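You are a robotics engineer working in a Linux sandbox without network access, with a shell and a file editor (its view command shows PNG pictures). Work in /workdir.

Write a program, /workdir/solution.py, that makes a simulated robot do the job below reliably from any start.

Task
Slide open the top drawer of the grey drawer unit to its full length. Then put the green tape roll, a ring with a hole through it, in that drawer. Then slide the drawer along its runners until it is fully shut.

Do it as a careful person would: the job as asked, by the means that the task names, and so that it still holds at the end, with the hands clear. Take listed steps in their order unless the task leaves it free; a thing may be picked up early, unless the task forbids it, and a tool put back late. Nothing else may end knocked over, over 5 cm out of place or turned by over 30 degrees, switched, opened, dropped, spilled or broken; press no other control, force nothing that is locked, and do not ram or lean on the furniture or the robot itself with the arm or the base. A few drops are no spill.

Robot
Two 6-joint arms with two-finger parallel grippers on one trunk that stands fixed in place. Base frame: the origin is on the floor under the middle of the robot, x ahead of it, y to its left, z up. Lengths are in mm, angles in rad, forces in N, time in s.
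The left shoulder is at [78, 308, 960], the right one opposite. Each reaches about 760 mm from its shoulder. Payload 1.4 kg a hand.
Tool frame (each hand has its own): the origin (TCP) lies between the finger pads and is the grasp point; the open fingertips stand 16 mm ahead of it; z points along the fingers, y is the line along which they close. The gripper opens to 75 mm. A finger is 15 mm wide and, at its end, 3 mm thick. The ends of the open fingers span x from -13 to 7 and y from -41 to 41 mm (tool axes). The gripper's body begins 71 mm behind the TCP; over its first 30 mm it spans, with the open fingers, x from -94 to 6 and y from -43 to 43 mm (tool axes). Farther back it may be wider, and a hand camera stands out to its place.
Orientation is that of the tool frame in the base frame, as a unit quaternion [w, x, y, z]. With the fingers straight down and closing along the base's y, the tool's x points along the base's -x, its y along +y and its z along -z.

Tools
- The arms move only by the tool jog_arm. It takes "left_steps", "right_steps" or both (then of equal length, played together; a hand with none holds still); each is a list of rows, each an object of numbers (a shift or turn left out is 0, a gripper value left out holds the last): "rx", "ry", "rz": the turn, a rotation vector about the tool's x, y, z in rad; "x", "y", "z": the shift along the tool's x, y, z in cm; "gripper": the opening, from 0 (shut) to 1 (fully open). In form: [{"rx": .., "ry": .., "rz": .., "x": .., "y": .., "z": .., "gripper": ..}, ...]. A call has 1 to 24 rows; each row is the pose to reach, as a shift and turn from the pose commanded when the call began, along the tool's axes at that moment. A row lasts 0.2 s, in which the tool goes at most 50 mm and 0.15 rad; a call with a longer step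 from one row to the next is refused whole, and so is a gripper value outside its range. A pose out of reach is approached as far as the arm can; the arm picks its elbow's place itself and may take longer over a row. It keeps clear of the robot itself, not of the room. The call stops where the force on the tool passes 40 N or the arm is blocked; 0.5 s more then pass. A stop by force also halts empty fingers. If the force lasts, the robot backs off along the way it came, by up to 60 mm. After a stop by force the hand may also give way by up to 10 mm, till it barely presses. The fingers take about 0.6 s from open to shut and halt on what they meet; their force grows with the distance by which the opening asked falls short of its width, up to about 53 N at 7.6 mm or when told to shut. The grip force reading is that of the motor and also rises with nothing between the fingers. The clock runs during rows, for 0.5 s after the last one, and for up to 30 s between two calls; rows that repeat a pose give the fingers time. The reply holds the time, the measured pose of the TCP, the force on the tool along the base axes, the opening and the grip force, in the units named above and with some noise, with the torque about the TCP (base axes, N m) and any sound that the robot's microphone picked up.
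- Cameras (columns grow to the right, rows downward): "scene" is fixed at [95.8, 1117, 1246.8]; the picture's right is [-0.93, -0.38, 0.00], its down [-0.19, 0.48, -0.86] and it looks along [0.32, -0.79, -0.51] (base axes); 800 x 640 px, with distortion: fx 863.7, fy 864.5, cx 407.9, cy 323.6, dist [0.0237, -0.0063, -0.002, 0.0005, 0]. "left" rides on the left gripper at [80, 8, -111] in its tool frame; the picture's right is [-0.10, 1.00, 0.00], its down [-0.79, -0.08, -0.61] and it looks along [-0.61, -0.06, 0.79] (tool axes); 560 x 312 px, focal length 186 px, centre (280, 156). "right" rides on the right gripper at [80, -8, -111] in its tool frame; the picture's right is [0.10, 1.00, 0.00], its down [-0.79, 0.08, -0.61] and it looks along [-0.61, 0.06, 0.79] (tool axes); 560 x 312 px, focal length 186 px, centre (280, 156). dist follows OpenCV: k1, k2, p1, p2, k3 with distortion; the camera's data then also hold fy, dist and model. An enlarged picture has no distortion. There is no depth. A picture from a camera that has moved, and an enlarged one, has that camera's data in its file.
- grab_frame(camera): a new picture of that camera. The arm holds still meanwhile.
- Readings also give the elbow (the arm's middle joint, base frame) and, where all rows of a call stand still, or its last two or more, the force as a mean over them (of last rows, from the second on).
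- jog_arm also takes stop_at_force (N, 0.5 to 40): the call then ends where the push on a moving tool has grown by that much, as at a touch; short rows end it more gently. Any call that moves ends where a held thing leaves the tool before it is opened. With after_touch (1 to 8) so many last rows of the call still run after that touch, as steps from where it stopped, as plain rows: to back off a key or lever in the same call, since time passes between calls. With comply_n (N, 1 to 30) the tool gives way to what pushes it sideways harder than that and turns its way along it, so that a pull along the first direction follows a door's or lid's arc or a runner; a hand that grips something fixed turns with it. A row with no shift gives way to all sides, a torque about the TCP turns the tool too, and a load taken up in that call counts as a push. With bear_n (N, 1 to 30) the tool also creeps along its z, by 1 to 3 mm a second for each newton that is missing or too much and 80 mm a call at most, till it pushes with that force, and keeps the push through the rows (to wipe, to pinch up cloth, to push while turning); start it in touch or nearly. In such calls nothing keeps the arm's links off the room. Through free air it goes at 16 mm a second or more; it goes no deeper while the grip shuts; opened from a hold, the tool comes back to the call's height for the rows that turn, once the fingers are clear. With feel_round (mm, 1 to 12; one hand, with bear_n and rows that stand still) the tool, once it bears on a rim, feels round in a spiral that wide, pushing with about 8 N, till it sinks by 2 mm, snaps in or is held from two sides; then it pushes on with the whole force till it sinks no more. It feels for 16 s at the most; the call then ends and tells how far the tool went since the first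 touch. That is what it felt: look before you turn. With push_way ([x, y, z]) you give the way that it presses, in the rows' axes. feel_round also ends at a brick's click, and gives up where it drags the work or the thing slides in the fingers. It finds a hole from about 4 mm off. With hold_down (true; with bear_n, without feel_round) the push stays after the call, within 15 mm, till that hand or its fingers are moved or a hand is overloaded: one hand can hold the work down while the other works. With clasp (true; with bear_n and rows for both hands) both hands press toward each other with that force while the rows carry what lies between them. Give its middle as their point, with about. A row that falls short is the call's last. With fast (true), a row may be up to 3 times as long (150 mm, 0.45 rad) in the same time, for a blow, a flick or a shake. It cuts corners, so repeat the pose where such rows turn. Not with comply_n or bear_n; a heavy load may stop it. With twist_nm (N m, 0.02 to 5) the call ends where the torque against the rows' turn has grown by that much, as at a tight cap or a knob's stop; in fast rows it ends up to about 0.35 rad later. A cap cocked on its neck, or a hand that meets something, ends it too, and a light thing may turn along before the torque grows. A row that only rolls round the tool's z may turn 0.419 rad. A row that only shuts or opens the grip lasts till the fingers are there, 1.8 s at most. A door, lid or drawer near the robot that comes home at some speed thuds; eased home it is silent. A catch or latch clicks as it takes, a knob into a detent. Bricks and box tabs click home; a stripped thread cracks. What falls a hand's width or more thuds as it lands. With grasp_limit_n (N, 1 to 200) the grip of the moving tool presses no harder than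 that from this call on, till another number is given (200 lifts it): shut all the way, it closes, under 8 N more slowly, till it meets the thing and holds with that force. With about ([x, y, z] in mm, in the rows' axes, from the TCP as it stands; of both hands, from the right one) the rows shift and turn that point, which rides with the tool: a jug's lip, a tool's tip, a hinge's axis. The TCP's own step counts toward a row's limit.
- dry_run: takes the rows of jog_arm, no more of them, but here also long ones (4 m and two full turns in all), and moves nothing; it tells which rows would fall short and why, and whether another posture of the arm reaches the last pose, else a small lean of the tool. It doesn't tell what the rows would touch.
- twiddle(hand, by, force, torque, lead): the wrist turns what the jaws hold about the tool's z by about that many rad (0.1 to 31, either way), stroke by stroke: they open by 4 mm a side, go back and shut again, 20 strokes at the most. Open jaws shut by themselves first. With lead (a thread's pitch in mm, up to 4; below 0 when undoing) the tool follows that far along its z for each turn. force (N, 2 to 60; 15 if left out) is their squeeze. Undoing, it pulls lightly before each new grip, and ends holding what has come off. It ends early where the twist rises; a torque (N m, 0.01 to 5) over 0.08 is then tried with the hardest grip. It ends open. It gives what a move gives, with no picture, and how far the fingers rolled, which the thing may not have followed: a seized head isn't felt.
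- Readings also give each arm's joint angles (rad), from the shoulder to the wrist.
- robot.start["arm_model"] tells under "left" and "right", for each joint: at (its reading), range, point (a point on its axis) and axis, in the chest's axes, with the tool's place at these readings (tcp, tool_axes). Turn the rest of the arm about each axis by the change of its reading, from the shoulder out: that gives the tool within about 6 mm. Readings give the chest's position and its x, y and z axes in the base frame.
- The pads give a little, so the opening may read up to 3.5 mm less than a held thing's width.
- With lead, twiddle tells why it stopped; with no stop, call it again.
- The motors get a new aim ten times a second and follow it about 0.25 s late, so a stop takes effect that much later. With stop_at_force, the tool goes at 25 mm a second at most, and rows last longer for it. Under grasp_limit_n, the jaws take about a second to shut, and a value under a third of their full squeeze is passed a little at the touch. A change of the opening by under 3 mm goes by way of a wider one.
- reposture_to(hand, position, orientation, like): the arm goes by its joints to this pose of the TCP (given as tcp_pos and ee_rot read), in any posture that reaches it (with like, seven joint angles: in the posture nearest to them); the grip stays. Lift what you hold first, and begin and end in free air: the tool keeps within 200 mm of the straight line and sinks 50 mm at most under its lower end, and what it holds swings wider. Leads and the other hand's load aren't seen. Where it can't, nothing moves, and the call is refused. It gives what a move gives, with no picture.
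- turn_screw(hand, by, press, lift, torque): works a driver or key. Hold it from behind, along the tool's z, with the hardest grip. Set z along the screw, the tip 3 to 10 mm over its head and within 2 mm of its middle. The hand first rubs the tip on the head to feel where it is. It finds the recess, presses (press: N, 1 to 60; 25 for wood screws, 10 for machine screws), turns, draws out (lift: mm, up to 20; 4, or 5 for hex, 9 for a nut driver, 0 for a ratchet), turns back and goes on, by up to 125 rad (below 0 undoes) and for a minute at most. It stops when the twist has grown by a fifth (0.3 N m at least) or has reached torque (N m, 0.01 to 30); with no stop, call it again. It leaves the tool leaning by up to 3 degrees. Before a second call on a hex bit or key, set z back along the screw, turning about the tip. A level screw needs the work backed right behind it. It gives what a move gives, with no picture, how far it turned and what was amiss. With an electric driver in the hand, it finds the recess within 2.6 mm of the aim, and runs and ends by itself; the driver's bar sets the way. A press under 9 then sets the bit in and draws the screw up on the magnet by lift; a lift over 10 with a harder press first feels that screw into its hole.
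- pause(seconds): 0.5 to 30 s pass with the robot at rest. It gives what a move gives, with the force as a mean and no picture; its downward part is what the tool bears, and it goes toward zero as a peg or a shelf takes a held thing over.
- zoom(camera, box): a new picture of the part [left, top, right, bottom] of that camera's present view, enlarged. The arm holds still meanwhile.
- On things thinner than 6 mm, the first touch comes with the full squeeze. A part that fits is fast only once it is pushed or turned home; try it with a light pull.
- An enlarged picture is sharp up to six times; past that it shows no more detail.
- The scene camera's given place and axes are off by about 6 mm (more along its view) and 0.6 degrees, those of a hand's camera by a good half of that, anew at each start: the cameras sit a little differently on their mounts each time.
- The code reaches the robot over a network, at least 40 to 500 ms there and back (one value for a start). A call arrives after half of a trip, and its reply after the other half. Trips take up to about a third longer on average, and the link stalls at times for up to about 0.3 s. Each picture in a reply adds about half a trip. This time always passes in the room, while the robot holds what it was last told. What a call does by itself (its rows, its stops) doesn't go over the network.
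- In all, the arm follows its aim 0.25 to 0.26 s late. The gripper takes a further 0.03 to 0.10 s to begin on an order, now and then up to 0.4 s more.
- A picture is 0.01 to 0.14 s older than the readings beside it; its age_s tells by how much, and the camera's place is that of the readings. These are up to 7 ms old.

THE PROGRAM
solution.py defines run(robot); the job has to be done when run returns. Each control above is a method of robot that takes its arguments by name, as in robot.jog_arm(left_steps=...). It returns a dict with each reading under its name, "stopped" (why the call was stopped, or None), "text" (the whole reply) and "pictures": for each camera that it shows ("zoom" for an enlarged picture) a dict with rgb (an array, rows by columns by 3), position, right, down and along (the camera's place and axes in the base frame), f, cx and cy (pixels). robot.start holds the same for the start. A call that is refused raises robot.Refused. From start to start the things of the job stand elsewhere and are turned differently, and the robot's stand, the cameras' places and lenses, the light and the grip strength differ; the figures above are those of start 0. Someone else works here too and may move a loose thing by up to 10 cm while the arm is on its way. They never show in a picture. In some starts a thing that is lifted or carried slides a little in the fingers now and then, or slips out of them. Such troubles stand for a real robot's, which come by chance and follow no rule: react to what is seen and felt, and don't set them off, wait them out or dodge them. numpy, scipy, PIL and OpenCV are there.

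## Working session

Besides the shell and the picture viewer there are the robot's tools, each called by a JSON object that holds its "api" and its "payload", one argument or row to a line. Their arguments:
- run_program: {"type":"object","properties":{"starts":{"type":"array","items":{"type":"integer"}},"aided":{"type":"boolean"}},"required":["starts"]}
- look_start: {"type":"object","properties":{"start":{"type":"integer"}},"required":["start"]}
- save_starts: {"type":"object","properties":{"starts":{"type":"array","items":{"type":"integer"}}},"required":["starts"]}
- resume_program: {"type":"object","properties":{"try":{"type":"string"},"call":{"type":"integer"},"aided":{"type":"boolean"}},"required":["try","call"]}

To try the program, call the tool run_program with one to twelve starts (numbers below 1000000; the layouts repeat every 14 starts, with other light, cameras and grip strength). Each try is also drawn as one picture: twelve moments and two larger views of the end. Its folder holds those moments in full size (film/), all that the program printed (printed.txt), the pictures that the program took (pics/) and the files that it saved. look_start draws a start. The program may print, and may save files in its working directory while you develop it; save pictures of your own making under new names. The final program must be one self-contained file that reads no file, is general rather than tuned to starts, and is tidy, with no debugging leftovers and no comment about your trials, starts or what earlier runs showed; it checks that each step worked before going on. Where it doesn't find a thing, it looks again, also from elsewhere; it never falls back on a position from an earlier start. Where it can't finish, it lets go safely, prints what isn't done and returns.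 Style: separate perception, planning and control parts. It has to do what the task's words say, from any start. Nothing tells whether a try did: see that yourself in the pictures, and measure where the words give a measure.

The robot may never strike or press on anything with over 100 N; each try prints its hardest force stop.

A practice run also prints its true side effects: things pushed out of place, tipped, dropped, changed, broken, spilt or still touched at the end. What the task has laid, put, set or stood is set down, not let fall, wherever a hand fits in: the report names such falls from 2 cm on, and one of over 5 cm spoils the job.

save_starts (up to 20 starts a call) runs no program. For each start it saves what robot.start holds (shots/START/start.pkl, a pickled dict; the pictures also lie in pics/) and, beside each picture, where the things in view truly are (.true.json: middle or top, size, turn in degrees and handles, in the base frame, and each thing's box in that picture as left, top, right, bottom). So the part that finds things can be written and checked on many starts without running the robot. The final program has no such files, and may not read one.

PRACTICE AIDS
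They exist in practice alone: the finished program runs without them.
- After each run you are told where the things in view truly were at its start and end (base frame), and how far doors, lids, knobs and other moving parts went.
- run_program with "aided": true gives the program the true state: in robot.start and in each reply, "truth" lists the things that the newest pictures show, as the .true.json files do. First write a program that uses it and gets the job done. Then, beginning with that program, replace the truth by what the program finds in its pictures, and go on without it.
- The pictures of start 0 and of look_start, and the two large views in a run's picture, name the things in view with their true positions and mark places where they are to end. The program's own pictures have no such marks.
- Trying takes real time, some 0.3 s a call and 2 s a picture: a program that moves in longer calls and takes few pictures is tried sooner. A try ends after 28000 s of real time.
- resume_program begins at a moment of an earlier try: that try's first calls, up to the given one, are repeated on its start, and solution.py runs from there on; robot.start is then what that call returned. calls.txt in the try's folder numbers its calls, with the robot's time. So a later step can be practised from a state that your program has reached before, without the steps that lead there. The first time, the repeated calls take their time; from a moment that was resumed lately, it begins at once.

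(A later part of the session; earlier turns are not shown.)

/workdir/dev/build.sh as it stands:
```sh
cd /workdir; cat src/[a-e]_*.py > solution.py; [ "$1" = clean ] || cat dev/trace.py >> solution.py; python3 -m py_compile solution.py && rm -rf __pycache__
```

```bash
cd /workdir; sh dev/build.sh clean; cp solution.py dev/final_v2.py; wc -l solution.py; grep -n -i "truth\|trace\|open(\|pickle\|start [0-9]\|TODO\|debug" solution.py; python3 -m pyflakes solution.py 2>&1 | head; cat src/b_see.py
```

```text
1490 solution.py
python3.13: No module named pyflakes
# ======================================================================================
# Perception
# ======================================================================================

class View:
    """An undistorted picture with its camera; for a hand camera also the tool's reading."""

    def __init__(self, picture, tool=None, mount_error=(0.0, 0.0, 0.0), width=None):
        self.rgb = np.ascontiguousarray(picture["rgb"], np.uint8)
        self.focal = np.array([picture["f"], picture.get("fy", picture["f"])], float)
        self.centre = np.array([picture["cx"], picture["cy"]], float)
        axes = np.array([picture[k] for k in ("right", "down", "along")], float).T
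        self.camera = pose(Rotation.from_matrix(axes).as_matrix(), picture["position"])
        self.shade = np.log(self.rgb.astype(np.float32).mean(axis=2) + 10)
        self.colours = np.log(cv2.GaussianBlur(self.rgb.astype(np.float32), (0, 0), 0.8) + 10)
        self.tool = tool
        self.hidden = np.zeros(self.shade.shape, np.uint8)
        if tool is not None:
            self.mount = shifted(inverse(tool) @ self.camera, mount_error)
            self.camera = tool @ self.mount
        if width is not None:
            self._hide_gripper(width)

    def _hide_gripper(self, width):
        body = [(x, y, z) for x in (-94, 6) for y in (-50, 50) for z in (-65, -115)]
        fingers = [[(x, side * (width / 2 + y), z) for x, y, z in
                    ((7, 0, 16), (7, 3, 16), (-10, 0, 16), (-94, 0, -60),
                     (10, 0, -65), (8, 24, -54), (10, 25, -65))]
                   for side in (-1, 1)]
        for part in [body] + fingers:
            outline = cv2.convexHull(self.project(self.mount, part).round().astype(np.int32))
            cv2.fillConvexPoly(self.hidden, outline, 1)
            cv2.polylines(self.hidden, [outline], True, 1, int(self.focal[0] / 30))

    def project(self, camera, points):
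        local = apply(inverse(camera), points)
        return local[..., :2] / np.maximum(local[..., 2:], 1.0) * self.focal + self.centre

    def size_of(self, camera, point, length):
        """How many pixels a length at a point spans."""
        return length * self.focal[0] / np.linalg.norm(point - camera[:3, 3], axis=-1)

    def rays(self, camera, pixels):
        flat = (np.asarray(pixels, float) - self.centre) / self.focal
        return np.concatenate([flat, np.ones_like(flat[..., :1])], -1) @ camera[:3, :3].T

    def on_level(self, camera, pixels, height):
        rays = self.rays(camera, pixels)
        return camera[:3, 3] + rays * (height - camera[2, 3]) / np.minimum(rays[..., 2:], -1e-3)

    def sample(self, layer, pixels):
        """Values of a layer at pixels; NaN beyond the picture and where the gripper is."""
        layer = np.where(self.hidden > 0, np.nan, layer).astype(np.float32)
        where = np.moveaxis(np.asarray(pixels)[..., ::-1], -1, 0)
        return ndimage.map_coordinates(layer, where, order=1, cval=np.nan, prefilter=False)


def unblocked(eye, points, boxes):
    """Which points the eye sees past the boxes."""
    way = (points - eye)[:, None, :] + 1e-9
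    low, high = (boxes[:, 0] + 1.5 - eye) / way, (boxes[:, 1] - 1.5 - eye) / way
    enter, leave = np.minimum(low, high).max(axis=2), np.maximum(low, high).min(axis=2)
    return ~((enter < leave) & (enter < 1) & (leave > 0)).any(axis=1)


# ---- The drawer unit: its edges are fitted to a hand camera's picture ----

STEP, SEAM, BRIGHT_INSIDE = range(3)


def unit_lines(eye, opening):
    """The unit's lines as (start, end, kind, moves with the drawer, a point inside).

    The top's front edge counts twice, so that the fainter edge just under it is not taken for it.
    """
    lines = []

    def add(a, b, kind=STEP, moves=False, inside=None):
        by = X * opening * moves
        lines.append((np.add(a, by), np.add(b, by), kind, moves,
                      np.add(a if inside is None else inside, by)))

    def across(x, half, z, kind=STEP, moves=False):
        add((x, -half, z), (x, half, z), kind, moves)

    def rod(a, b, radius, kind, moves):
        side = radius * normed(np.cross(b - a, eye - a - X * opening * moves))
        for sign in (-1, 1):
            add(a + sign * side, b + sign * side, kind, moves, a)
            if kind == BRIGHT_INSIDE:
                end = (a + b + sign * (b - a)) / 2
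                add(end - 0.7 * side, end + 0.7 * side, kind, moves, (a + b) / 2)

    is_open = opening > 25
    for height in BAR_HEIGHTS:
        moves = height == BAR_HEIGHTS[0]
        rod(Z * height - Y * BAR_HALF, Z * height + Y * BAR_HALF, BAR_RADIUS, BRIGHT_INSIDE, moves)
    for height in GAP_HEIGHTS[2 * is_open:]:
        across(FRONT, HALF_WIDTH, height, SEAM)
    for x, z in ((FRONT, TOP), (FRONT, TOP), (FRONT, FOOT), (BACK, TOP)):
        across(x, HALF_WIDTH, z)
    for sign in (-1, 1):
        y = sign * HALF_WIDTH
        add((FRONT, y, TOP), (BACK, y, TOP))
        add((FRONT, y, FOOT), (FRONT, y, PANEL_FOOT if is_open else TOP))
        if is_open:
            length = TRAY_FRONT + opening
            add((FRONT, y, PANEL_TOP), (PANEL_BACK, y, PANEL_TOP), moves=True)
            for y, z, kind in ((WALL_OUTER, TRAY_RIM, STEP), (WALL_INNER, TRAY_RIM, STEP),
                               (WALL_INNER, TRAY_FLOOR, SEAM)):
                add((FRONT, sign * y, z), (length, sign * y, z), kind)
    if is_open:
        across(FRONT, HALF_WIDTH, GAP_HEIGHTS[0] + 2)
        across(FRONT, HALF_WIDTH, PANEL_TOP, moves=True)
        across(PANEL_BACK, HALF_WIDTH, PANEL_TOP, moves=True)
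        across(TRAY_FRONT, WALL_INNER, TRAY_FLOOR, SEAM, moves=True)
    return lines


def line_pieces(view, camera, opening, spacing=12.0):
    """Short visible pieces of the unit's lines, about evenly spaced in the picture."""
    eye, boxes, rows = camera[:3, 3], unit_boxes(opening), []
    bars = np.array([[opening * (z == BAR_HEIGHTS[0]), 0, z] for z in BAR_HEIGHTS])[:, None]
    bars = bars + np.outer((-1, 1), (BAR_RADIUS + 2, BAR_HALF, BAR_RADIUS + 2))
    size = np.array(view.shade.shape[::-1])
    for a, b, kind, moves, inside in unit_lines(eye, opening):
        length = np.linalg.norm(b - a)
        count = max(1, int(length / 5)) if length > 20 else 1
        points = a + (b - a) * (np.arange(count)[:, None] + 0.5) / count
        pixels = view.project(camera, points)
        seen = ((points - eye) @ camera[:3, 2] > 30) & ((pixels > 0) & (pixels < size - 1)).all(1)
        seen &= unblocked(eye, points, boxes if kind == BRIGHT_INSIDE else np.vstack([boxes, bars]))
        points, pixels = points[seen], pixels[seen]
        along = view.project(camera, points + (b - a) / length) - pixels
        scale = np.linalg.norm(along, axis=1)
        run = np.floor(np.cumsum(scale * length / count) / spacing + 0.5)
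        for i in np.flatnonzero((np.diff(run, prepend=0) > 0) | (count == 1)):
            normal = np.array([along[i, 1], -along[i, 0]]) / max(scale[i], 1e-6)
            if (view.project(camera, points[i] + normed(inside - a + 1e-9)) - pixels[i]) @ normal < 0:
                normal = -normal
            half = min(spacing, scale[i] * length) / 2
            rows.append([*points[i], *pixels[i], *normal, half, kind, moves])
    rows = np.array(rows).reshape(-1, 10)
    return rows[view.hidden[rows[:, 4].astype(int), rows[:, 3].astype(int)] == 0]


def strongest_peaks(response, offsets, keep):
    """Offsets and heights of the highest local maxima in each row."""
    left, mid, right = response[:, :-2], response[:, 1:-1], response[:, 2:]
    height = np.nan_to_num(np.where((mid > left) & (mid >= right), np.maximum(mid, 0), 0))
    with np.errstate(all="ignore"):
        fine = np.clip(np.nan_to_num(0.5 * (left - right) / (left - 2 * mid + right)), -0.5, 0.5)
    best = np.argsort(-height, axis=1)[:, :keep]
    places = offsets[1:-1] + fine * (offsets[1] - offsets[0])
    return np.take_along_axis(places, best, 1), np.take_along_axis(height, best, 1)


def edge_candidates(view, pieces, reach):
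    """For each piece, where across it the picture shows such a line, and how clearly (0 to 1)."""
    offsets = np.arange(-reach - 4.0, reach + 5.0)
    normal, kind = pieces[:, 5:7], pieces[:, 8:9]
    along = normal[:, ::-1] * (1, -1) * pieces[:, 7:8]
    pixels = (pieces[:, None, None, 3:5] + offsets[:, None, None] * normal[:, None, None]
              + np.linspace(-1, 1, 7)[:, None] * along[:, None, None])
    profile = view.sample(view.shade, pixels).mean(axis=2)
    slope = ndimage.gaussian_filter1d(profile, 0.9, order=1, truncate=3, mode="nearest")
    dip = ndimage.correlate1d(profile, np.array([1, 1, -1, -2, -1, 1, 1]) / 6, mode="nearest")
    response = np.where(kind == STEP, abs(slope), np.where(kind == SEAM, dip, slope / 2))
    places, heights = strongest_peaks(response, offsets, 3 + int(reach) // 5)
    return places, heights ** 2 / (heights ** 2 + 0.012 ** 2)


def greyness(view, camera, opening, pieces, places):
    """For each candidate, whether the picture is as grey as the gripper where the unit would be (0 to 1)."""
    warmth = view.colours[..., 0] - view.colours[..., 2]
    warmth = warmth - np.median(warmth[view.hidden > 0])
    eye, middles, normals, result = camera[:3, 3], pieces[:, 3:5], pieces[:, 5:7], np.ones_like(places)
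    for sign in (-1, 1):
        beside = middles + sign * normals * view.size_of(camera, pieces[:, :3], 4.0)[:, None]
        on_unit = ~unblocked(eye, eye + 2000 * view.rays(camera, beside), unit_boxes(opening))
        seen = view.sample(warmth, middles[:, None] + (places[..., None] + 2.5 * sign) * normals[:, None])
        result[on_unit] *= np.clip((0.22 - np.nan_to_num(seen[on_unit])) / 0.14, 0, 1)
    return np.where(pieces[:, 8:9] == BRIGHT_INSIDE, 1.0, result)


@dataclass
class UnitFit:
    """The tool's pose in the unit frame and the drawer's opening, as a picture shows them."""
    tool: np.ndarray
    opening: float
    score: float = 0.0
    share: float = 0.0

    def changed(self, by, score=0.0, share=0.0):
        return UnitFit(pose(turn(by[:3]) @ self.tool[:3, :3], self.tool[:3, 3] + by[3:6]),
                       self.opening + by[6], score, share)

    def change_from(self, other):
        return np.r_[turn_vector(self.tool[:3, :3] @ other.tool[:3, :3].T),
                     self.tool[:3, 3] - other.tool[:3, 3], self.opening - other.opening]


def align(slopes, places, strengths, present, starts):
    """Bring line pieces onto their candidates, from one or many starts about the present state.

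    A state counts each unknown in units of its doubt; slopes tells how far that moves each piece.
    Gives the distinct results, best first, as (state, score, share of the pieces matched).
    """
    places = places + (slopes @ present)[:, None]

    def match(states, blur):
        misses = places - (states @ slopes.T)[..., None]
        weights = strengths * np.exp(-0.5 * (misses / blur) ** 2)
        pick = weights.argmax(axis=2)[..., None]
        return (np.take_along_axis(weights, pick, 2)[..., 0],
                np.take_along_axis(misses, pick, 2)[..., 0])

    def merit(states, blur):
        return match(states, blur)[0].sum(axis=1) - 0.5 * (states ** 2).sum(axis=1)

    states, blurs = present[None], (2.5, 2.0, 1.5, 1.2, 1.0, 1.0)
    if starts > 1:
        states = present + np.random.default_rng(0).normal(size=(starts, len(present)))
        states, blurs = states[np.argsort(-merit(states, 5.0))[:starts // 20]], (6, 5, 4, 3) + blurs
    for blur in blurs:
        weights, misses = match(states, blur)
        weights = weights / blur ** 2
        normal = (weights[:, None] * slopes.T) @ slopes + np.eye(len(present))
        pull = (weights * misses) @ slopes - states
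        states = states + np.linalg.solve(normal, pull[..., None])[..., 0]
    merits, shares, results = merit(states, 1.2), match(states, 1.2)[0].mean(axis=1), []
    for i in np.argsort(-merits):
        if len(results) < 4 and all(abs(slopes @ (states[i] - r[0])).max() > 3 for r in results):
            results.append((states[i], merits[i], shares[i]))
    return results


def refit_unit(view, fit, guess, doubt, reach, starts):
    """Better fits near a fit, held to the guess by the doubt of each unknown."""
    camera = fit.tool @ view.mount
    pieces = line_pieces(view, camera, fit.opening)
    if len(pieces) < 8:
        return []
    moved = [view.project(fit.changed(by).tool @ view.mount,
                          pieces[:, :3] + by[6] * pieces[:, 9:] * X) for by in np.diag(doubt) / 100]
    slopes = ((np.array(moved) - pieces[:, 3:5]) * pieces[:, 5:7]).sum(axis=2).T * 100
    places, strengths = edge_candidates(view, pieces, reach)
    strengths *= greyness(view, camera, fit.opening, pieces, places)
    results = align(slopes, places, strengths, fit.change_from(guess) / doubt, starts)
    return [guess.changed(state * doubt, score, share) for state, score, share in results]


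def fit_unit(view, guess, turn_doubt, shift_doubt, opening_doubt):
    """The best fit of the unit near a guess, or None."""
    doubt = np.r_[[turn_doubt] * 3, [shift_doubt] * 3, opening_doubt]
    fits = refit_unit(view, guess, guess, doubt, 45, 3000)
    for reach in (10, 6, 5):
        fits = [better for fit in fits for better in refit_unit(view, fit, guess, doubt, reach, 1)]
    return max(fits, key=lambda fit: fit.score, default=None)


def handle_guesses(view, count=6, cell=5.0):
    """Level poses of the unit at which bright bars line up with its three handles."""
    ridges = cv2.morphologyEx(cv2.GaussianBlur(view.shade, (0, 0), 0.7), cv2.MORPH_TOPHAT,
                              cv2.getStructuringElement(cv2.MORPH_ELLIPSE, (11, 11)))
    ridges = np.clip((ridges - 0.08) / 0.25, 0, 1)
    ridges *= cv2.cvtColor(view.rgb, cv2.COLOR_RGB2HSV)[..., 1] < 90
    xs, ys = np.meshgrid(np.arange(100, 1000, cell), np.arange(-900, 900, cell))
    layers = [np.nan_to_num(view.sample(ridges, view.project(
        view.camera, np.dstack([xs, ys, np.full_like(xs, height)])))) for height in BAR_HEIGHTS]
    u, v = np.meshgrid(*[np.arange(-28, 29) * cell] * 2)
    yaws, scores = np.radians(np.arange(0, 180, 5)), []
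    for yaw in yaws:
        off, along = abs(u * np.cos(yaw) + v * np.sin(yaw)), abs(v * np.cos(yaw) - u * np.sin(yaw))
        bar = (off < 6) & (along < BAR_HALF)
        beside = (off > 14) & (off < 30) & (along < BAR_HALF)
        beyond = (off < 6) & (along > BAR_HALF + 15) & (along < BAR_HALF + 50)
        kernel = (bar / bar.sum() - beside / beside.sum() - 0.7 * beyond / beyond.sum())
        scores.append(sum(cv2.dilate(cv2.filter2D(layer, -1, kernel), np.ones((slack, slack)))
                          for layer, slack in zip(layers, (1, 5, 11))))
    best, best_yaw, guesses = np.max(scores, axis=0), np.argmax(scores, axis=0), []
    for _ in range(count):
        i = np.unravel_index(best.argmax(), best.shape)
        place, yaw = np.array([xs[i], ys[i], 0]), yaws[best_yaw[i]]
        if heading(yaw) @ place > 0:
            yaw += np.pi
        guesses.append(pose(turn(Z * yaw), place))
        best[np.hypot(xs - xs[i], ys - ys[i]) < 50] = -np.inf
    return guesses


def search_unit(view):
    """The best fit of the shut unit anywhere in a hand camera's picture, or None."""
    fits = [fit_unit(view, UnitFit(inverse(guess) @ view.tool, 0.0), 0.05, 25.0, 0.1)
            for guess in handle_guesses(view)]
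    return max(filter(None, fits), key=lambda fit: fit.score, default=None)


# ---- The camera's true seat on the hand: from the outline of the open fingers ----

FINGER_EDGES = (
    ((7.9, 39.7, 12), (7.9, 44.4, -14), (7.9, 53.2, -35), (7.9, 60.7, -54)),
    ((-7.7, 37.5, 10), (-16.9, 37.5, 0), (-26.3, 37.5, -15), (-37.0, 37.5, -32)),
    ((6.6, 37.5, 5), (11.7, 37.5, -50)))


def mount_error(views, doubt=3.0):
    """How far the camera sits from its given place (tool axes), from views with open fingers."""
    points, ways = np.array([
        (a + share * (b - a), (b - a) / 6)
        for edge in FINGER_EDGES for side in (-1, 1)
        for a, b in itertools.pairwise(np.multiply(edge, (1, side, 1)))
        for share in (1 / 6, 1 / 2, 5 / 6)]).swapaxes(0, 1)
    evidence = []
    for view in views:
        pixels = view.project(view.mount, points)
        along = view.project(view.mount, points + ways) - pixels
        normals = normed(along[:, ::-1] * (1, -1))
        pieces = np.c_[points, pixels, normals, np.linalg.norm(along, axis=1), np.full(len(points), STEP)]
        moved = np.array([view.project(shifted(view.mount, by), points) for by in np.eye(3) * doubt])
        evidence.append((((moved - pixels) * normals).sum(axis=2).T, *edge_candidates(view, pieces, 16)))
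    state, _, share = align(*map(np.concatenate, zip(*evidence)), np.zeros(3), 600)[0]
    return state * doubt if share > 0.5 else np.zeros(3)


# ---- The tape roll: its outline is fitted to a green patch ----

@dataclass
class Tape:
    centre: np.ndarray
    axis: np.ndarray

    def seen_from(self, frame):
        return Tape(apply(frame, self.centre), frame[:3, :3] @ self.axis)

    def half_height(self):
        upright = abs(self.axis[2])
        return TAPE_HEIGHT / 2 * upright + TAPE_RADIUS * np.sqrt(max(0.0, 1 - upright ** 2))


def green_patches(view):
    """Masks of the green patches in a picture, largest first; each takes in the paler green beside it."""
    red, green, blue = np.moveaxis(cv2.GaussianBlur(view.rgb.astype(np.float32), (0, 0), 0.6), 2, 0)
    cast = np.median(green) / np.array([np.median(red), np.median(blue)])
    red, blue = red * np.clip(cast[0], 0.85, 1.15), blue * np.clip(cast[1], 0.85, 1.15)
    greenness = (green - np.maximum(red, blue)) / (green + 15)
    strong = greenness > 0.16
    mask = (strong | ndimage.binary_erosion(greenness > 0.09)) & (view.hidden == 0)
    labels, count = ndimage.label(ndimage.binary_opening(strong, np.ones((2, 2))))
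    sizes = np.bincount(labels.ravel(), minlength=count + 1)[1:]
    return [ndimage.binary_dilation(labels == i + 1, iterations=int(np.sqrt(sizes[i]) / 2), mask=mask)
            for i in np.argsort(-sizes)[:6] if sizes[i] >= 20]


def middle_of(patch):
    return np.argwhere(patch).mean(axis=0)[::-1]


def patch_rim(view, patch):
    """Pixels along a patch's rim, except where the gripper or the picture's edge cuts it."""
    soft = cv2.resize(cv2.GaussianBlur(patch.astype(np.float32), (0, 0), 0.7), None, fx=3, fy=3)
    contours, _ = cv2.findContours((soft > 0.5).astype(np.uint8), cv2.RETR_LIST, cv2.CHAIN_APPROX_NONE)
    if not contours:
        return np.zeros((0, 2))
    rim = (np.vstack(contours)[:, 0] - 1) / 3
    inside = ((rim > 1.5) & (rim < np.array(patch.shape[::-1]) - 2.5)).all(axis=1)
    rim = rim[inside & np.isfinite(view.sample(view.shade, rim))]
    return rim[::max(1, len(rim) // 200)]


def fit_tape(view, camera, patch, guess, height_doubt, tilt_doubt, in_sight=0.5):
    """The roll near a guess whose outline and core match a patch, with a share of them in sight; or None."""
    rim = patch_rim(view, patch)
    if len(rim) < 25:
        return None
    ring = np.array([heading(a) for a in np.linspace(0, 2 * np.pi, 60, endpoint=False)])
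    body = np.vstack([ring * TAPE_RADIUS + Z * z * TAPE_HEIGHT / 2 for z in (-1, 1)])
    core = ring * TAPE_CORE_RADIUS + Z * TAPE_HEIGHT / 2
    ways = np.array([heading(a)[:2] for a in np.linspace(0, 2 * np.pi, 120, endpoint=False)]).T
    lying = Rotation.align_vectors([guess.axis], [Z])[0].as_matrix()

    def placed(state):
        return pose(lying @ turn([state[3], state[4], 0]), state[:3])

    def misses(state):
        outside = [(rim @ ways - (view.project(camera, apply(placed(state), shape)) @ ways).max(0)).max(1)
                   for shape in (body, core)]
        return np.where(abs(outside[0]) < abs(outside[1]), *outside)

    def residuals(state):
        return np.r_[misses(state) * 0.5, (state[2] - guess.centre[2]) / height_doubt, state[3:] / tilt_doubt]

    eye = camera[:3, 3]
    toward = normed(view.rays(camera, middle_of(patch)))
    state = np.r_[eye + toward * np.linalg.norm(guess.centre - eye), 0, 0]
    for slack in (4.0, 0.7):
        state = least_squares(residuals, state, loss="soft_l1", f_scale=slack,
                              x_scale=[1, 1, 1, 0.02, 0.02], max_nfev=40).x
    matched = abs(misses(state)) < 1 + view.size_of(camera, state[:3], 1.6)
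    spokes = rim[matched] - view.project(camera, state[:3])
    sectors = np.unique(np.floor(azimuth_of(spokes.T) * 6 / np.pi))
    if matched.mean() < 0.7 or len(sectors) < 12 * in_sight:
        return None
    return Tape(state[:3], placed(state)[:3, 2])


def rests_at(point, opening, slack=40.0):
    """Whether a point is over the unit's top or the open tray, at a roll's height."""
    x, y, z = point
    if z > (TOP + TRAY_RIM) / 2:
        return BACK - slack < x < FRONT + slack and abs(y) < HALF_WIDTH + slack
    return FRONT - slack < x < TRAY_FRONT + opening + slack and abs(y) < WALL_INNER + slack


def find_tape(view, camera, opening):
    """The roll lying on the unit's top or in its tray (unit frame), or None."""
    found = []
    for patch in green_patches(view):
        for floor in (TOP, TRAY_FLOOR):
            guess = Tape(view.on_level(camera, middle_of(patch), floor + TAPE_HEIGHT / 2), Z)
            if rests_at(guess.centre, opening, 80.0):
                tape = fit_tape(view, camera, patch, guess, 5.0, 0.03, 0.75)
                if tape and abs(tape.centre[2] - guess.centre[2]) < 35 and rests_at(tape.centre, opening):
                    found.append((abs(tape.centre[2] - guess.centre[2]), tape))
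    return min(found, key=lambda entry: entry[0], default=(0, None))[1]


def find_tape_near(view, camera, guess, height_doubt, tilt_doubt):
    """The roll about where a guess has it, or None."""
    expected, size = view.project(camera, guess.centre), view.size_of(camera, guess.centre, TAPE_RADIUS)
    near = [patch for patch in green_patches(view) if np.linalg.norm(middle_of(patch) - expected) < 2 * size]
    tape = fit_tape(view, camera, np.any(near, axis=0), guess, height_doubt, tilt_doubt) if near else None
    return tape if tape and np.linalg.norm(tape.centre - guess.centre) < 35 else None


# ---- What else lies in the drawer ----

class TrayMap:
    """Which cells of the open tray's floor were seen, and which of them hold something."""
    CELL = 4.0

    def __init__(self, opening):
        self.opening = opening
        xs, ys = np.meshgrid(np.arange(FRONT, TRAY_FRONT + opening - 20, self.CELL),
                             np.arange(-WALL_INNER + 14, WALL_INNER - 13, self.CELL), indexing="ij")
        self.cells = np.dstack([xs, ys, np.full_like(xs, TRAY_FLOOR)])
        self.seen = np.zeros(xs.shape, bool)
        self.taken = np.zeros(xs.shape, bool)
        self.room = np.zeros(xs.shape)

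    def add(self, view, camera):
        pixels = view.project(camera, self.cells)
        floor = np.dstack([view.sample(view.colours[..., c], pixels) for c in range(3)])
        seen = unblocked(camera[:3, 3], self.cells.reshape(-1, 3), unit_boxes(self.opening))
        seen = seen.reshape(self.seen.shape) & np.isfinite(floor[..., 0])
        seen = ndimage.binary_erosion(seen, iterations=2, border_value=1)
        if not seen.any():
            return
        nearest = ndimage.distance_transform_edt(~seen, return_distances=False, return_indices=True)
        floor = floor[tuple(nearest)]
        odd = floor - ndimage.median_filter(floor, size=(27, 27, 1), mode="reflect")
        self.taken |= seen & ((abs(odd).max(axis=2) > 0.2) | (np.ptp(odd, axis=2) > 0.12))
        self.seen |= seen
        self.room = ndimage.distance_transform_edt(self.seen & ~self.taken) * self.CELL

    def room_at(self, points):
        """How far points are, in plan, from anything taken or unseen."""
        index = (np.asarray(points)[..., :2] - self.cells[0, 0, :2]) / self.CELL
        return ndimage.map_coordinates(self.room, np.moveaxis(index, -1, 0), order=1, mode="nearest")
```

```bash
cd /workdir; grep -n -B4 "^# =====" solution.py | awk 'NR<=60' | cut -c1-90; awk '{ if (length($0)>m) m=length($0) } END {print m}' solution.py
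```

```text
39-class Trouble(Exception):
40-    """A step did not work out."""
41-
42-
43:# =====================================================================================
44-# Geometry
45:# =====================================================================================
--
132-        [[TRAY_FRONT + least, -WALL_OUTER, under], [FRONT + most, WALL_OUTER, TRAY_RIM
133-        [[TRAY_FRONT, -WALL_OUTER, under], [FRONT + most, WALL_OUTER, TRAY_FLOOR]],
134-        [[TRAY_FRONT, -WALL_OUTER, under], [FRONT + most, -WALL_INNER, TRAY_RIM]],
135-        [[TRAY_FRONT, WALL_INNER, under], [FRONT + most, WALL_OUTER, TRAY_RIM]]])
136:# ====================================================================================
137-# Perception
138:# ====================================================================================
--
603-        index = (np.asarray(points)[..., :2] - self.cells[0, 0, :2]) / self.CELL
604-        return ndimage.map_coordinates(self.room, np.moveaxis(index, -1, 0), order=1, 
605-
606-
607:# ====================================================================================
608-# Planning
609:# ====================================================================================
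--
959-                best, best_worth = options[worth.argmax()], worth.max()
960-        return best
961-
962-
963:# ====================================================================================
964-# Control
965:# ====================================================================================
--
1073-            self.mount_error = mount_error(self.finger_views)
1074-        return View(picture, self.tool, self.mount_error, self.width)
1075-
1076-
1077:# ===================================================================================
1078-# The job
1079:# ===================================================================================
112
```

{"api": "run_program", "payload": {
  "starts": [210,211,212,213,214,215,216,217,218,219,220,221]
}}

```text
start 210: the program ran to its end; ended at 211 s after 144 calls; force stops 0; side effects: none; picture: runs/032_start210/film.png
truly, at the start (base frame, mm): top drawer unit drawer middle [647.0, 435.0, 503.0], slid to 0.0 (shut 0.0, open 455.0); insulating tape middle [508.0, 539.0, 609.0], turned -120.0 degrees; pliers middle [158.0, 615.0, 758.0], turned 15.0 degrees; parts scale middle [-7.0, 467.0, 759.0], turned -45.0 degrees; test key middle [267.0, 755.0, 769.0], slid to -0.0 (shut 0.0, open 2.0); cell tester middle [233.0, 763.0, 759.0], turned -45.0 degrees; pencil middle [322.0, 781.0, 754.0], turned -37.0 degrees; small cube middle [64.0, 750.0, 770.0], turned -42.0 degrees
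truly, at the end (base frame, mm): top drawer unit drawer middle [647.0, 435.0, 503.0], slid to 0.0 (shut 0.0, open 455.0); insulating tape middle [692.0, 596.0, 500.0], turned -121.0 degrees; pliers middle [158.0, 615.0, 758.0], turned 15.0 degrees; parts scale middle [-7.0, 467.0, 759.0], turned -45.0 degrees; test key middle [267.0, 755.0, 769.0], slid to -0.0 (shut 0.0, open 2.0); cell tester middle [233.0, 763.0, 759.0], turned -45.0 degrees; pencil middle [322.0, 781.0, 754.0], turned -37.0 degrees; small cube middle [64.0, 750.0, 770.0], turned -42.0 degrees
truly, parts that move: top drawer unit drawer slides from 0 (shut) to 455 (open) mm: 0 at the start, 0 to 455 on the way, 0 at the end; test key slides from 0 (shut) to 2 (open) mm: -0 at the start, -0 to -0 on the way, -0 at the end; middle drawer unit drawer slides from 0 (shut) to 455 (open) mm: 0 at the start, 0 to 0 on the way, 0 at the end
Done: find the drawer unit
Done: open the top drawer fully
Done: put the green tape roll in the drawer
Done: shut the drawer

start 211: the program ran to its end; ended at 222 s after 152 calls; force stops 0; side effects: none; picture: runs/032_start211/film.png
truly, at the start (base frame, mm): top drawer unit drawer middle [647.0, 435.0, 503.0], slid to 0.0 (shut 0.0, open 455.0); insulating tape middle [622.0, 450.0, 609.0], turned 59.0 degrees
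truly, at the end (base frame, mm): top drawer unit drawer middle [647.0, 435.0, 503.0], slid to -0.0 (shut 0.0, open 455.0); insulating tape middle [807.0, 500.0, 500.0], turned 59.0 degrees; pliers middle [158.0, 615.0, 758.0], turned 15.0 degrees
truly, parts that move: top drawer unit drawer slides from 0 (shut) to 455 (open) mm: 0 at the start, 0 to 455 on the way, -0 at the end; middle drawer unit drawer slides from 0 (shut) to 455 (open) mm: 0 at the start, 0 to 0 on the way, 0 at the end
Done: find the drawer unit
Done: open the top drawer fully
Done: put the green tape roll in the drawer
Done: shut the drawer

start 212: the program ran to its end; ended at 300 s after 158 calls; force stops 0; side effects: none; picture: runs/032_start212/film.png
truly, at the start (base frame, mm): top drawer unit drawer middle [611.0, 400.0, 503.0], slid to 0.0 (shut 0.0, open 455.0); insulating tape middle [639.0, 550.0, 609.0], turned -12.0 degrees; pliers middle [123.0, 580.0, 758.0], turned 15.0 degrees; cell tester middle [197.0, 728.0, 759.0], turned -45.0 degrees; pencil middle [286.0, 746.0, 754.0], turned -37.0 degrees; pen pot middle [374.0, 785.0, 799.0], turned -45.0 degrees; parts scale middle [-43.0, 431.0, 759.0], turned -45.0 degrees; small cube middle [28.0, 714.0, 770.0], turned -42.0 degrees; small cube middle [-43.0, 672.0, 770.0], turned -59.0 degrees
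truly, at the end (base frame, mm): top drawer unit drawer middle [611.0, 400.0, 503.0], slid to 0.0 (shut 0.0, open 455.0); insulating tape middle [765.0, 442.0, 500.0], turned -14.0 degrees; pliers middle [123.0, 580.0, 758.0], turned 15.0 degrees; cell tester middle [197.0, 728.0, 759.0], turned -45.0 degrees; pencil middle [286.0, 746.0, 754.0], turned -37.0 degrees; pen pot middle [374.0, 785.0, 799.0], turned -45.0 degrees; parts scale middle [-43.0, 431.0, 759.0], turned -45.0 degrees; small cube middle [28.0, 714.0, 770.0], turned -42.0 degrees; small cube middle [-43.0, 672.0, 770.0], turned -59.0 degrees
truly, parts that move: top drawer unit drawer slides from 0 (shut) to 455 (open) mm: 0 at the start, 0 to 414.5 on the way, 0 at the end; middle drawer unit drawer slides from 0 (shut) to 455 (open) mm: 0 at the start, 0 to 0 on the way, 0 at the end; test key slides from 0 (shut) to 2 (open) mm: -0 at the start, -0 to -0 on the way, -0 at the end
Done: find the drawer unit
  the robot's column stops the drawer about 413 of 455 mm out
Done: open the top drawer fully
Done: put the green tape roll in the drawer
Done: shut the drawer

start 213: the program ran to its end; ended at 199 s after 123 calls; force stops 0; side effects: none; picture: runs/032_start213/film.png
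truly, at the start (base frame, mm): top drawer unit drawer middle [611.0, 470.0, 503.0], slid to 0.0 (shut 0.0, open 455.0); insulating tape middle [463.0, 451.0, 609.0], turned -106.0 degrees; pliers middle [123.0, 651.0, 758.0], turned 15.0 degrees; parts scale middle [-43.0, 502.0, 759.0], turned -45.0 degrees; parts scale tare button middle [-65.0, 402.0, 769.0], slid to -0.0 (shut 0.0, open 2.0); pencil middle [286.0, 817.0, 754.0], turned -37.0 degrees
truly, at the end (base frame, mm): top drawer unit drawer middle [611.0, 470.0, 503.0], slid to 0.0 (shut 0.0, open 455.0); insulating tape middle [714.0, 511.0, 500.0], turned -102.0 degrees; pliers middle [123.0, 651.0, 758.0], turned 15.0 degrees; parts scale tare button middle [-65.0, 402.0, 769.0], slid to -0.0 (shut 0.0, open 2.0); parts scale middle [-43.0, 502.0, 759.0], turned -45.0 degrees
truly, parts that move: top drawer unit drawer slides from 0 (shut) to 455 (open) mm: 0 at the start, 0 to 434.5 on the way, 0 at the end; parts scale tare button slides from 0 (shut) to 2 (open) mm: -0 at the start, -0 to -0 on the way, -0 at the end; middle drawer unit drawer slides from 0 (shut) to 455 (open) mm: 0 at the start, 0 to 0 on the way, 0 at the end
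Done: find the drawer unit
  the robot's column stops the drawer about 437 of 455 mm out
Done: open the top drawer fully
Done: put the green tape roll in the drawer
Done: shut the drawer

start 214: the program ran to its end; ended at 241 s after 143 calls; force stops 0; side effects: none; picture: runs/032_start214/film.png
truly, at the start (base frame, mm): top drawer unit drawer middle [647.0, 435.0, 503.0], slid to 0.0 (shut 0.0, open 455.0); insulating tape middle [549.0, 534.0, 609.0], turned -94.0 degrees; pliers middle [158.0, 615.0, 758.0], turned 15.0 degrees; parts scale middle [-7.0, 467.0, 759.0], turned -45.0 degrees; test key middle [267.0, 755.0, 769.0], slid to -0.0 (shut 0.0, open 2.0); cell tester middle [233.0, 763.0, 759.0], turned -45.0 degrees; pencil middle [322.0, 781.0, 754.0], turned -37.0 degrees; pen pot middle [410.0, 820.0, 799.0], turned -45.0 degrees
truly, at the end (base frame, mm): top drawer unit drawer middle [647.0, 435.0, 503.0], slid to 0.0 (shut 0.0, open 455.0); insulating tape middle [700.0, 604.0, 500.0], turned -95.0 degrees; pliers middle [158.0, 615.0, 758.0], turned 15.0 degrees; parts scale middle [-7.0, 467.0, 759.0], turned -45.0 degrees; test key middle [267.0, 755.0, 769.0], slid to -0.0 (shut 0.0, open 2.0); cell tester middle [233.0, 763.0, 759.0], turned -45.0 degrees; pencil middle [322.0, 781.0, 754.0], turned -37.0 degrees; pen pot middle [410.0, 820.0, 799.0], turned -45.0 degrees
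truly, parts that move: top drawer unit drawer slides from 0 (shut) to 455 (open) mm: 0 at the start, 0 to 455 on the way, 0 at the end; test key slides from 0 (shut) to 2 (open) mm: -0 at the start, -0 to -0 on the way, -0 at the end; middle drawer unit drawer slides from 0 (shut) to 455 (open) mm: 0 at the start, 0 to 0 on the way, 0 at the end
Done: find the drawer unit
Done: open the top drawer fully
Done: put the green tape roll in the drawer
Done: shut the drawer

start 215: the program ran to its end; ended at 244 s after 150 calls; force stops 0; side effects: none; picture: runs/032_start215/film.png
truly, at the start (base frame, mm): top drawer unit drawer middle [647.0, 435.0, 503.0], slid to 0.0 (shut 0.0, open 455.0); insulating tape middle [575.0, 506.0, 609.0], turned 61.0 degrees; pliers middle [158.0, 615.0, 758.0], turned 15.0 degrees; parts scale middle [-7.0, 467.0, 759.0], turned -45.0 degrees; test key middle [267.0, 755.0, 769.0], slid to -0.0 (shut 0.0, open 2.0); cell tester middle [233.0, 763.0, 759.0], turned -45.0 degrees; pencil middle [322.0, 781.0, 754.0], turned -37.0 degrees; pen pot middle [410.0, 820.0, 799.0], turned -45.0 degrees
truly, at the end (base frame, mm): top drawer unit drawer middle [647.0, 435.0, 503.0], slid to 0.0 (shut 0.0, open 455.0); pliers middle [158.0, 615.0, 758.0], turned 15.0 degrees; parts scale middle [-7.0, 467.0, 759.0], turned -45.0 degrees; test key middle [267.0, 755.0, 769.0], slid to -0.0 (shut 0.0, open 2.0); cell tester middle [233.0, 763.0, 759.0], turned -45.0 degrees; pencil middle [322.0, 781.0, 754.0], turned -37.0 degrees; pen pot middle [410.0, 820.0, 799.0], turned -45.0 degrees
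truly, parts that move: top drawer unit drawer slides from 0 (shut) to 455 (open) mm: 0 at the start, 0 to 455 on the way, 0 at the end; test key slides from 0 (shut) to 2 (open) mm: -0 at the start, -0 to -0 on the way, -0 at the end; middle drawer unit drawer slides from 0 (shut) to 455 (open) mm: 0 at the start, 0 to 0 on the way, 0 at the end
Done: find the drawer unit
Done: open the top drawer fully
Done: put the green tape roll in the drawer
Done: shut the drawer

start 216: the program ran to its end; ended at 289 s after 161 calls; force stops 2, the hardest at 43 N; side effects: none; picture: runs/032_start216/film.png
truly, at the start (base frame, mm): top drawer unit drawer middle [611.0, 470.0, 503.0], slid to 0.0 (shut 0.0, open 455.0); insulating tape middle [670.0, 414.0, 609.0], turned 161.0 degrees; parts scale middle [-42.0, 502.0, 759.0], turned -45.0 degrees
truly, at the end (base frame, mm): top drawer unit drawer middle [611.0, 470.0, 503.0], slid to 0.0 (shut 0.0, open 455.0); insulating tape middle [689.0, 598.0, 500.0], turned 162.0 degrees; parts scale middle [-42.0, 502.0, 759.0], turned -45.0 degrees
truly, parts that move: top drawer unit drawer slides from 0 (shut) to 455 (open) mm: 0 at the start, 0 to 434.5 on the way, 0 at the end; middle drawer unit drawer slides from 0 (shut) to 455 (open) mm: 0 at the start, 0 to 0 on the way, 0 at the end
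Done: find the drawer unit
  the robot's column stops the drawer about 428 of 455 mm out
Done: open the top drawer fully
Done: put the green tape roll in the drawer
  the left arm stopped in row 2 (left hand): the force on the tool passed its limit at 43 N (the readings are from after the stop); the commanded pose is now the measured one
  the left arm stopped in row 8 (left hand): the force on the tool passed its limit at 41 N (the readings are from after the stop); the commanded pose is now the measured one
Done: shut the drawer

start 217: the program ran to its end; ended at 238 s after 153 calls; force stops 0; side effects: none; picture: runs/032_start217/film.png
truly, at the start (base frame, mm): top drawer unit drawer middle [765.0, -50.0, 503.0], slid to 0.0 (shut 0.0, open 455.0); insulating tape middle [707.0, -76.0, 609.0], turned -124.0 degrees; parts scale tare button middle [239.0, 380.0, 769.0], slid to -0.0 (shut 0.0, open 2.0); parts scale middle [325.0, 435.0, 759.0], turned -90.0 degrees; pliers middle [547.0, 423.0, 758.0], turned -30.0 degrees
truly, at the end (base frame, mm): top drawer unit drawer middle [765.0, -50.0, 503.0], slid to 0.0 (shut 0.0, open 455.0); parts scale tare button middle [239.0, 380.0, 769.0], slid to -0.0 (shut 0.0, open 2.0); parts scale middle [325.0, 435.0, 759.0], turned -90.0 degrees; pliers middle [547.0, 423.0, 758.0], turned -30.0 degrees
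truly, parts that move: top drawer unit drawer slides from 0 (shut) to 455 (open) mm: 0 at the start, 0 to 433 on the way, 0 at the end; parts scale tare button slides from 0 (shut) to 2 (open) mm: -0 at the start, -0 to -0 on the way, -0 at the end; middle drawer unit drawer slides from 0 (shut) to 455 (open) mm: 0 at the start, 0 to 0 on the way, 0 at the end
Done: find the drawer unit
  the robot's column stops the drawer about 433 of 455 mm out
Done: open the top drawer fully
Done: put the green tape roll in the drawer
Done: shut the drawer

start 218: the program ran to its end; ended at 210 s after 138 calls; force stops 0; side effects: none; picture: runs/032_start218/film.png
truly, at the start (base frame, mm): top drawer unit drawer middle [647.0, 435.0, 503.0], slid to 0.0 (shut 0.0, open 455.0); insulating tape middle [531.0, 535.0, 609.0], turned 87.0 degrees; pliers middle [158.0, 615.0, 758.0], turned 15.0 degrees; test key middle [267.0, 755.0, 769.0], slid to -0.0 (shut 0.0, open 2.0); cell tester middle [233.0, 763.0, 759.0], turned -45.0 degrees; parts scale middle [-7.0, 467.0, 759.0], turned -45.0 degrees; pencil middle [322.0, 781.0, 754.0], turned -37.0 degrees; pen pot middle [410.0, 820.0, 799.0], turned -45.0 degrees; small cube middle [64.0, 750.0, 770.0], turned -42.0 degrees; small cube middle [-7.0, 707.0, 770.0], turned -59.0 degrees
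truly, at the end (base frame, mm): top drawer unit drawer middle [647.0, 435.0, 503.0], slid to -0.0 (shut 0.0, open 455.0); insulating tape middle [787.0, 505.0, 500.0], turned 87.0 degrees; pliers middle [158.0, 615.0, 758.0], turned 15.0 degrees; test key middle [267.0, 755.0, 769.0], slid to -0.0 (shut 0.0, open 2.0); cell tester middle [233.0, 763.0, 759.0], turned -45.0 degrees; parts scale middle [-7.0, 467.0, 759.0], turned -45.0 degrees; pencil middle [322.0, 781.0, 754.0], turned -37.0 degrees; pen pot middle [410.0, 820.0, 799.0], turned -45.0 degrees; small cube middle [64.0, 750.0, 770.0], turned -42.0 degrees; small cube middle [-7.0, 707.0, 770.0], turned -59.0 degrees
truly, parts that move: top drawer unit drawer slides from 0 (shut) to 455 (open) mm: 0 at the start, 0 to 455 on the way, -0 at the end; test key slides from 0 (shut) to 2 (open) mm: -0 at the start, -0 to -0 on the way, -0 at the end; middle drawer unit drawer slides from 0 (shut) to 455 (open) mm: 0 at the start, 0 to 0 on the way, 0 at the end
Done: find the drawer unit
Done: open the top drawer fully
Done: put the green tape roll in the drawer
Done: shut the drawer

start 219: the program ran to its end; ended at 309 s after 160 calls; force stops 0; side effects: none; picture: runs/032_start219/film.png
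truly, at the start (base frame, mm): top drawer unit drawer middle [815.0, -100.0, 503.0], slid to 0.0 (shut 0.0, open 455.0); insulating tape middle [702.0, -43.0, 609.0], turned -52.0 degrees; parts scale tare button middle [289.0, 330.0, 769.0], slid to -0.0 (shut 0.0, open 2.0); parts scale middle [375.0, 385.0, 759.0], turned -90.0 degrees; pliers middle [597.0, 373.0, 758.0], turned -30.0 degrees
truly, at the end (base frame, mm): top drawer unit drawer middle [814.0, -100.0, 503.0], slid to 0.2 (shut 0.0, open 455.0); insulating tape middle [1016.0, -160.0, 500.0], turned -67.0 degrees; parts scale tare button middle [289.0, 330.0, 769.0], slid to -0.0 (shut 0.0, open 2.0); parts scale middle [375.0, 385.0, 759.0], turned -90.0 degrees
truly, parts that move: top drawer unit drawer slides from 0 (shut) to 455 (open) mm: 0 at the start, 0 to 455 on the way, 0.2 at the end; parts scale tare button slides from 0 (shut) to 2 (open) mm: -0 at the start, -0 to -0 on the way, -0 at the end; middle drawer unit drawer slides from 0 (shut) to 455 (open) mm: 0 at the start, 0 to 0 on the way, 0 at the end
Done: find the drawer unit
Done: open the top drawer fully
Done: put the green tape roll in the drawer
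Done: shut the drawer

start 220: the program ran to its end; ended at 239 s after 151 calls; force stops 0; side effects: none; picture: runs/032_start220/film.png
truly, at the start (base frame, mm): top drawer unit drawer middle [647.0, 435.0, 503.0], slid to 0.0 (shut 0.0, open 455.0); insulating tape middle [662.0, 417.0, 609.0], turned 89.0 degrees; pliers middle [158.0, 615.0, 758.0], turned 15.0 degrees; parts scale middle [-7.0, 467.0, 759.0], turned -45.0 degrees; test key middle [267.0, 755.0, 769.0], slid to -0.0 (shut 0.0, open 2.0); cell tester middle [233.0, 763.0, 759.0], turned -45.0 degrees; pencil middle [322.0, 781.0, 754.0], turned -37.0 degrees; small cube middle [64.0, 750.0, 770.0], turned -42.0 degrees; pen pot middle [410.0, 820.0, 799.0], turned -45.0 degrees; small cube middle [-7.0, 707.0, 770.0], turned -59.0 degrees
truly, at the end (base frame, mm): top drawer unit drawer middle [647.0, 435.0, 503.0], slid to 0.0 (shut 0.0, open 455.0); insulating tape middle [830.0, 493.0, 500.0], turned 88.0 degrees; pliers middle [158.0, 615.0, 758.0], turned 15.0 degrees; parts scale middle [-7.0, 467.0, 759.0], turned -45.0 degrees; test key middle [267.0, 755.0, 769.0], slid to -0.0 (shut 0.0, open 2.0); cell tester middle [233.0, 763.0, 759.0], turned -45.0 degrees; pencil middle [322.0, 781.0, 754.0], turned -37.0 degrees; small cube middle [64.0, 750.0, 770.0], turned -42.0 degrees; pen pot middle [410.0, 820.0, 799.0], turned -45.0 degrees; small cube middle [-7.0, 707.0, 770.0], turned -59.0 degrees
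truly, parts that move: top drawer unit drawer slides from 0 (shut) to 455 (open) mm: 0 at the start, 0 to 455 on the way, 0 at the end; test key slides from 0 (shut) to 2 (open) mm: -0 at the start, -0 to -0 on the way, -0 at the end; middle drawer unit drawer slides from 0 (shut) to 455 (open) mm: 0 at the start, 0 to 0 on the way, 0 at the end
Done: find the drawer unit
Done: open the top drawer fully
Done: put the green tape roll in the drawer
Done: shut the drawer

start 221: the program ran to its end; ended at 233 s after 140 calls; force stops 0; side effects: none; picture: runs/032_start221/film.png
truly, at the start (base frame, mm): top drawer unit drawer middle [647.0, 435.0, 503.0], slid to 0.0 (shut 0.0, open 455.0); insulating tape middle [695.0, 385.0, 609.0], turned -132.0 degrees; pliers middle [158.0, 615.0, 758.0], turned 15.0 degrees; parts scale middle [-7.0, 467.0, 759.0], turned -45.0 degrees; test key middle [267.0, 755.0, 769.0], slid to -0.0 (shut 0.0, open 2.0); cell tester middle [233.0, 763.0, 759.0], turned -45.0 degrees; pencil middle [322.0, 781.0, 754.0], turned -37.0 degrees
truly, at the end (base frame, mm): top drawer unit drawer middle [647.0, 435.0, 503.0], slid to 0.0 (shut 0.0, open 455.0); insulating tape middle [830.0, 514.0, 500.0], turned -113.0 degrees; pliers middle [158.0, 615.0, 758.0], turned 15.0 degrees; parts scale middle [-7.0, 467.0, 759.0], turned -45.0 degrees; test key middle [267.0, 755.0, 769.0], slid to -0.0 (shut 0.0, open 2.0); cell tester middle [233.0, 763.0, 759.0], turned -45.0 degrees; pencil middle [322.0, 781.0, 754.0], turned -37.0 degrees
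truly, parts that move: top drawer unit drawer slides from 0 (shut) to 455 (open) mm: 0 at the start, 0 to 455 on the way, 0 at the end; test key slides from 0 (shut) to 2 (open) mm: -0 at the start, -0 to -0 on the way, -0 at the end; middle drawer unit drawer slides from 0 (shut) to 455 (open) mm: 0 at the start, 0 to 0 on the way, 0 at the end
Done: find the drawer unit
Done: open the top drawer fully
Done: put the green tape roll in the drawer
Done: shut the drawer
```

View /workdir/runs/032_start216/film.png

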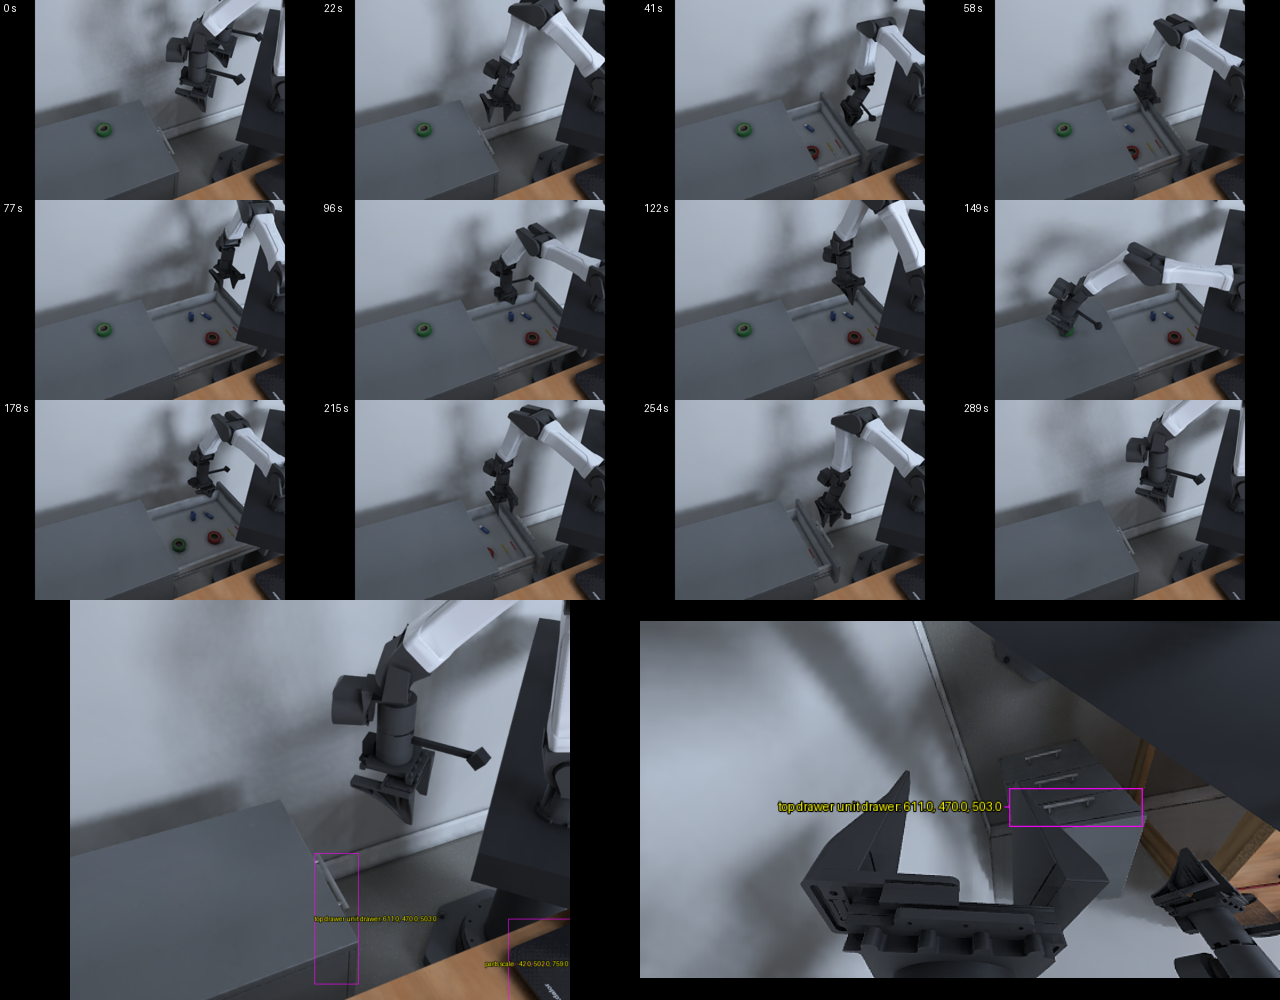

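```bash
cd /workdir; tail -62 runs/032_start216/calls.txt | tr '\n' ';'; echo; ls runs/032_start216/pics | grep png | tr '\n' ' '; ls runs/032_start216/film; cat dev/tile.py
```

```text
100 184.9 s jog_arm;101 190.4 s jog_arm;102 191.7 s jog_arm;103 193.0 s jog_arm;104 194.7 s jog_arm;105 196.4 s dry_run;106 202.1 s jog_arm;107 203.1 s jog_arm;108 203.5 s zoom;109 204.9 s dry_run;110 206.3 s jog_arm;111 207.7 s jog_arm;112 209.4 s dry_run;113 211.4 s jog_arm;114 212.5 s jog_arm;115 212.9 s zoom;116 215.1 s jog_arm;117 216.4 s jog_arm;118 219.0 s jog_arm;119 220.1 s jog_arm;120 222.0 s jog_arm;121 223.1 s jog_arm;122 225.3 s dry_run;123 226.8 s jog_arm;124 227.2 s zoom;125 229.6 s jog_arm;126 230.9 s jog_arm;127 233.0 s jog_arm;128 235.0 s jog_arm;129 236.3 s jog_arm;130 238.1 s jog_arm;131 240.0 s jog_arm;132 242.9 s jog_arm;133 244.2 s jog_arm;134 246.1 s jog_arm;135 248.6 s dry_run;136 250.3 s jog_arm;137 250.6 s zoom;138 252.5 s dry_run;139 253.7 s jog_arm;140 254.8 s jog_arm;141 255.2 s zoom;142 257.9 s jog_arm;143 258.9 s jog_arm;144 260.6 s jog_arm;145 261.9 s jog_arm;146 263.2 s jog_arm;147 265.1 s jog_arm;148 267.0 s jog_arm;149 268.9 s jog_arm;150 270.7 s jog_arm;151 272.6 s jog_arm;152 274.5 s jog_arm;153 275.9 s jog_arm;154 277.4 s jog_arm;155 278.7 s jog_arm;156 280.4 s jog_arm;157 281.1 s dry_run;158 282.2 s jog_arm;159 282.6 s zoom;160 284.9 s dry_run;161 288.6 s jog_arm;
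000_left.png 000_right.png 000_scene.png 001_zoom.png 002_zoom.png 008_zoom.png 012_zoom.png 027_zoom.png 031_zoom.png 053_zoom.png 078_zoom.png 082_zoom.png 083_zoom.png 088_zoom.png 089_zoom.png 096_zoom.png 099_zoom.png 104_zoom.png 108_zoom.png 109_zoom.png 115_zoom.png 119_zoom.png 135_zoom.png 142_zoom.png 153_zoom.png 167_zoom.png 172_zoom.png 191_zoom.png 00_0s.png
01_22s.png
02_41s.png
03_58s.png
04_77s.png
05_96s.png
06_122s.png
07_149s.png
08_178s.png
09_215s.png
10_254s.png
11_289s.png
import pickle,sys,numpy as np,cv2
def tile(ims,cols=3,out='/workdir/dev/v.png',W=560,H=312,labels=None):
    rows=(len(ims)+cols-1)//cols; o=np.zeros((rows*H,cols*W,3),np.uint8)
    for k,im in enumerate(ims):
        s=min(W/im.shape[1],H/im.shape[0])
        if s!=1: im=cv2.resize(im,None,fx=s,fy=s,interpolation=cv2.INTER_AREA if s<1 else cv2.INTER_CUBIC)
        im=np.ascontiguousarray(im[:H,:W]).copy()
        cv2.putText(im,str(labels[k] if labels else k),(4,18),0,0.55,(255,255,0),1,cv2.LINE_AA)
        o[k//cols*H:k//cols*H+im.shape[0],k%cols*W:k%cols*W+im.shape[1]]=im
    cv2.imwrite(out,o[:,:,::-1])
if __name__=='__main__':
    S=pickle.load(open(sys.argv[1]+'/saved.pkl','rb'))
    ids=[int(x) for x in sys.argv[2:]] or range(len(S))
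    tile([S[i]['pic']['rgb'] for i in ids],labels=['%d %s'%(i,S[i]['tag']) for i in ids])
```

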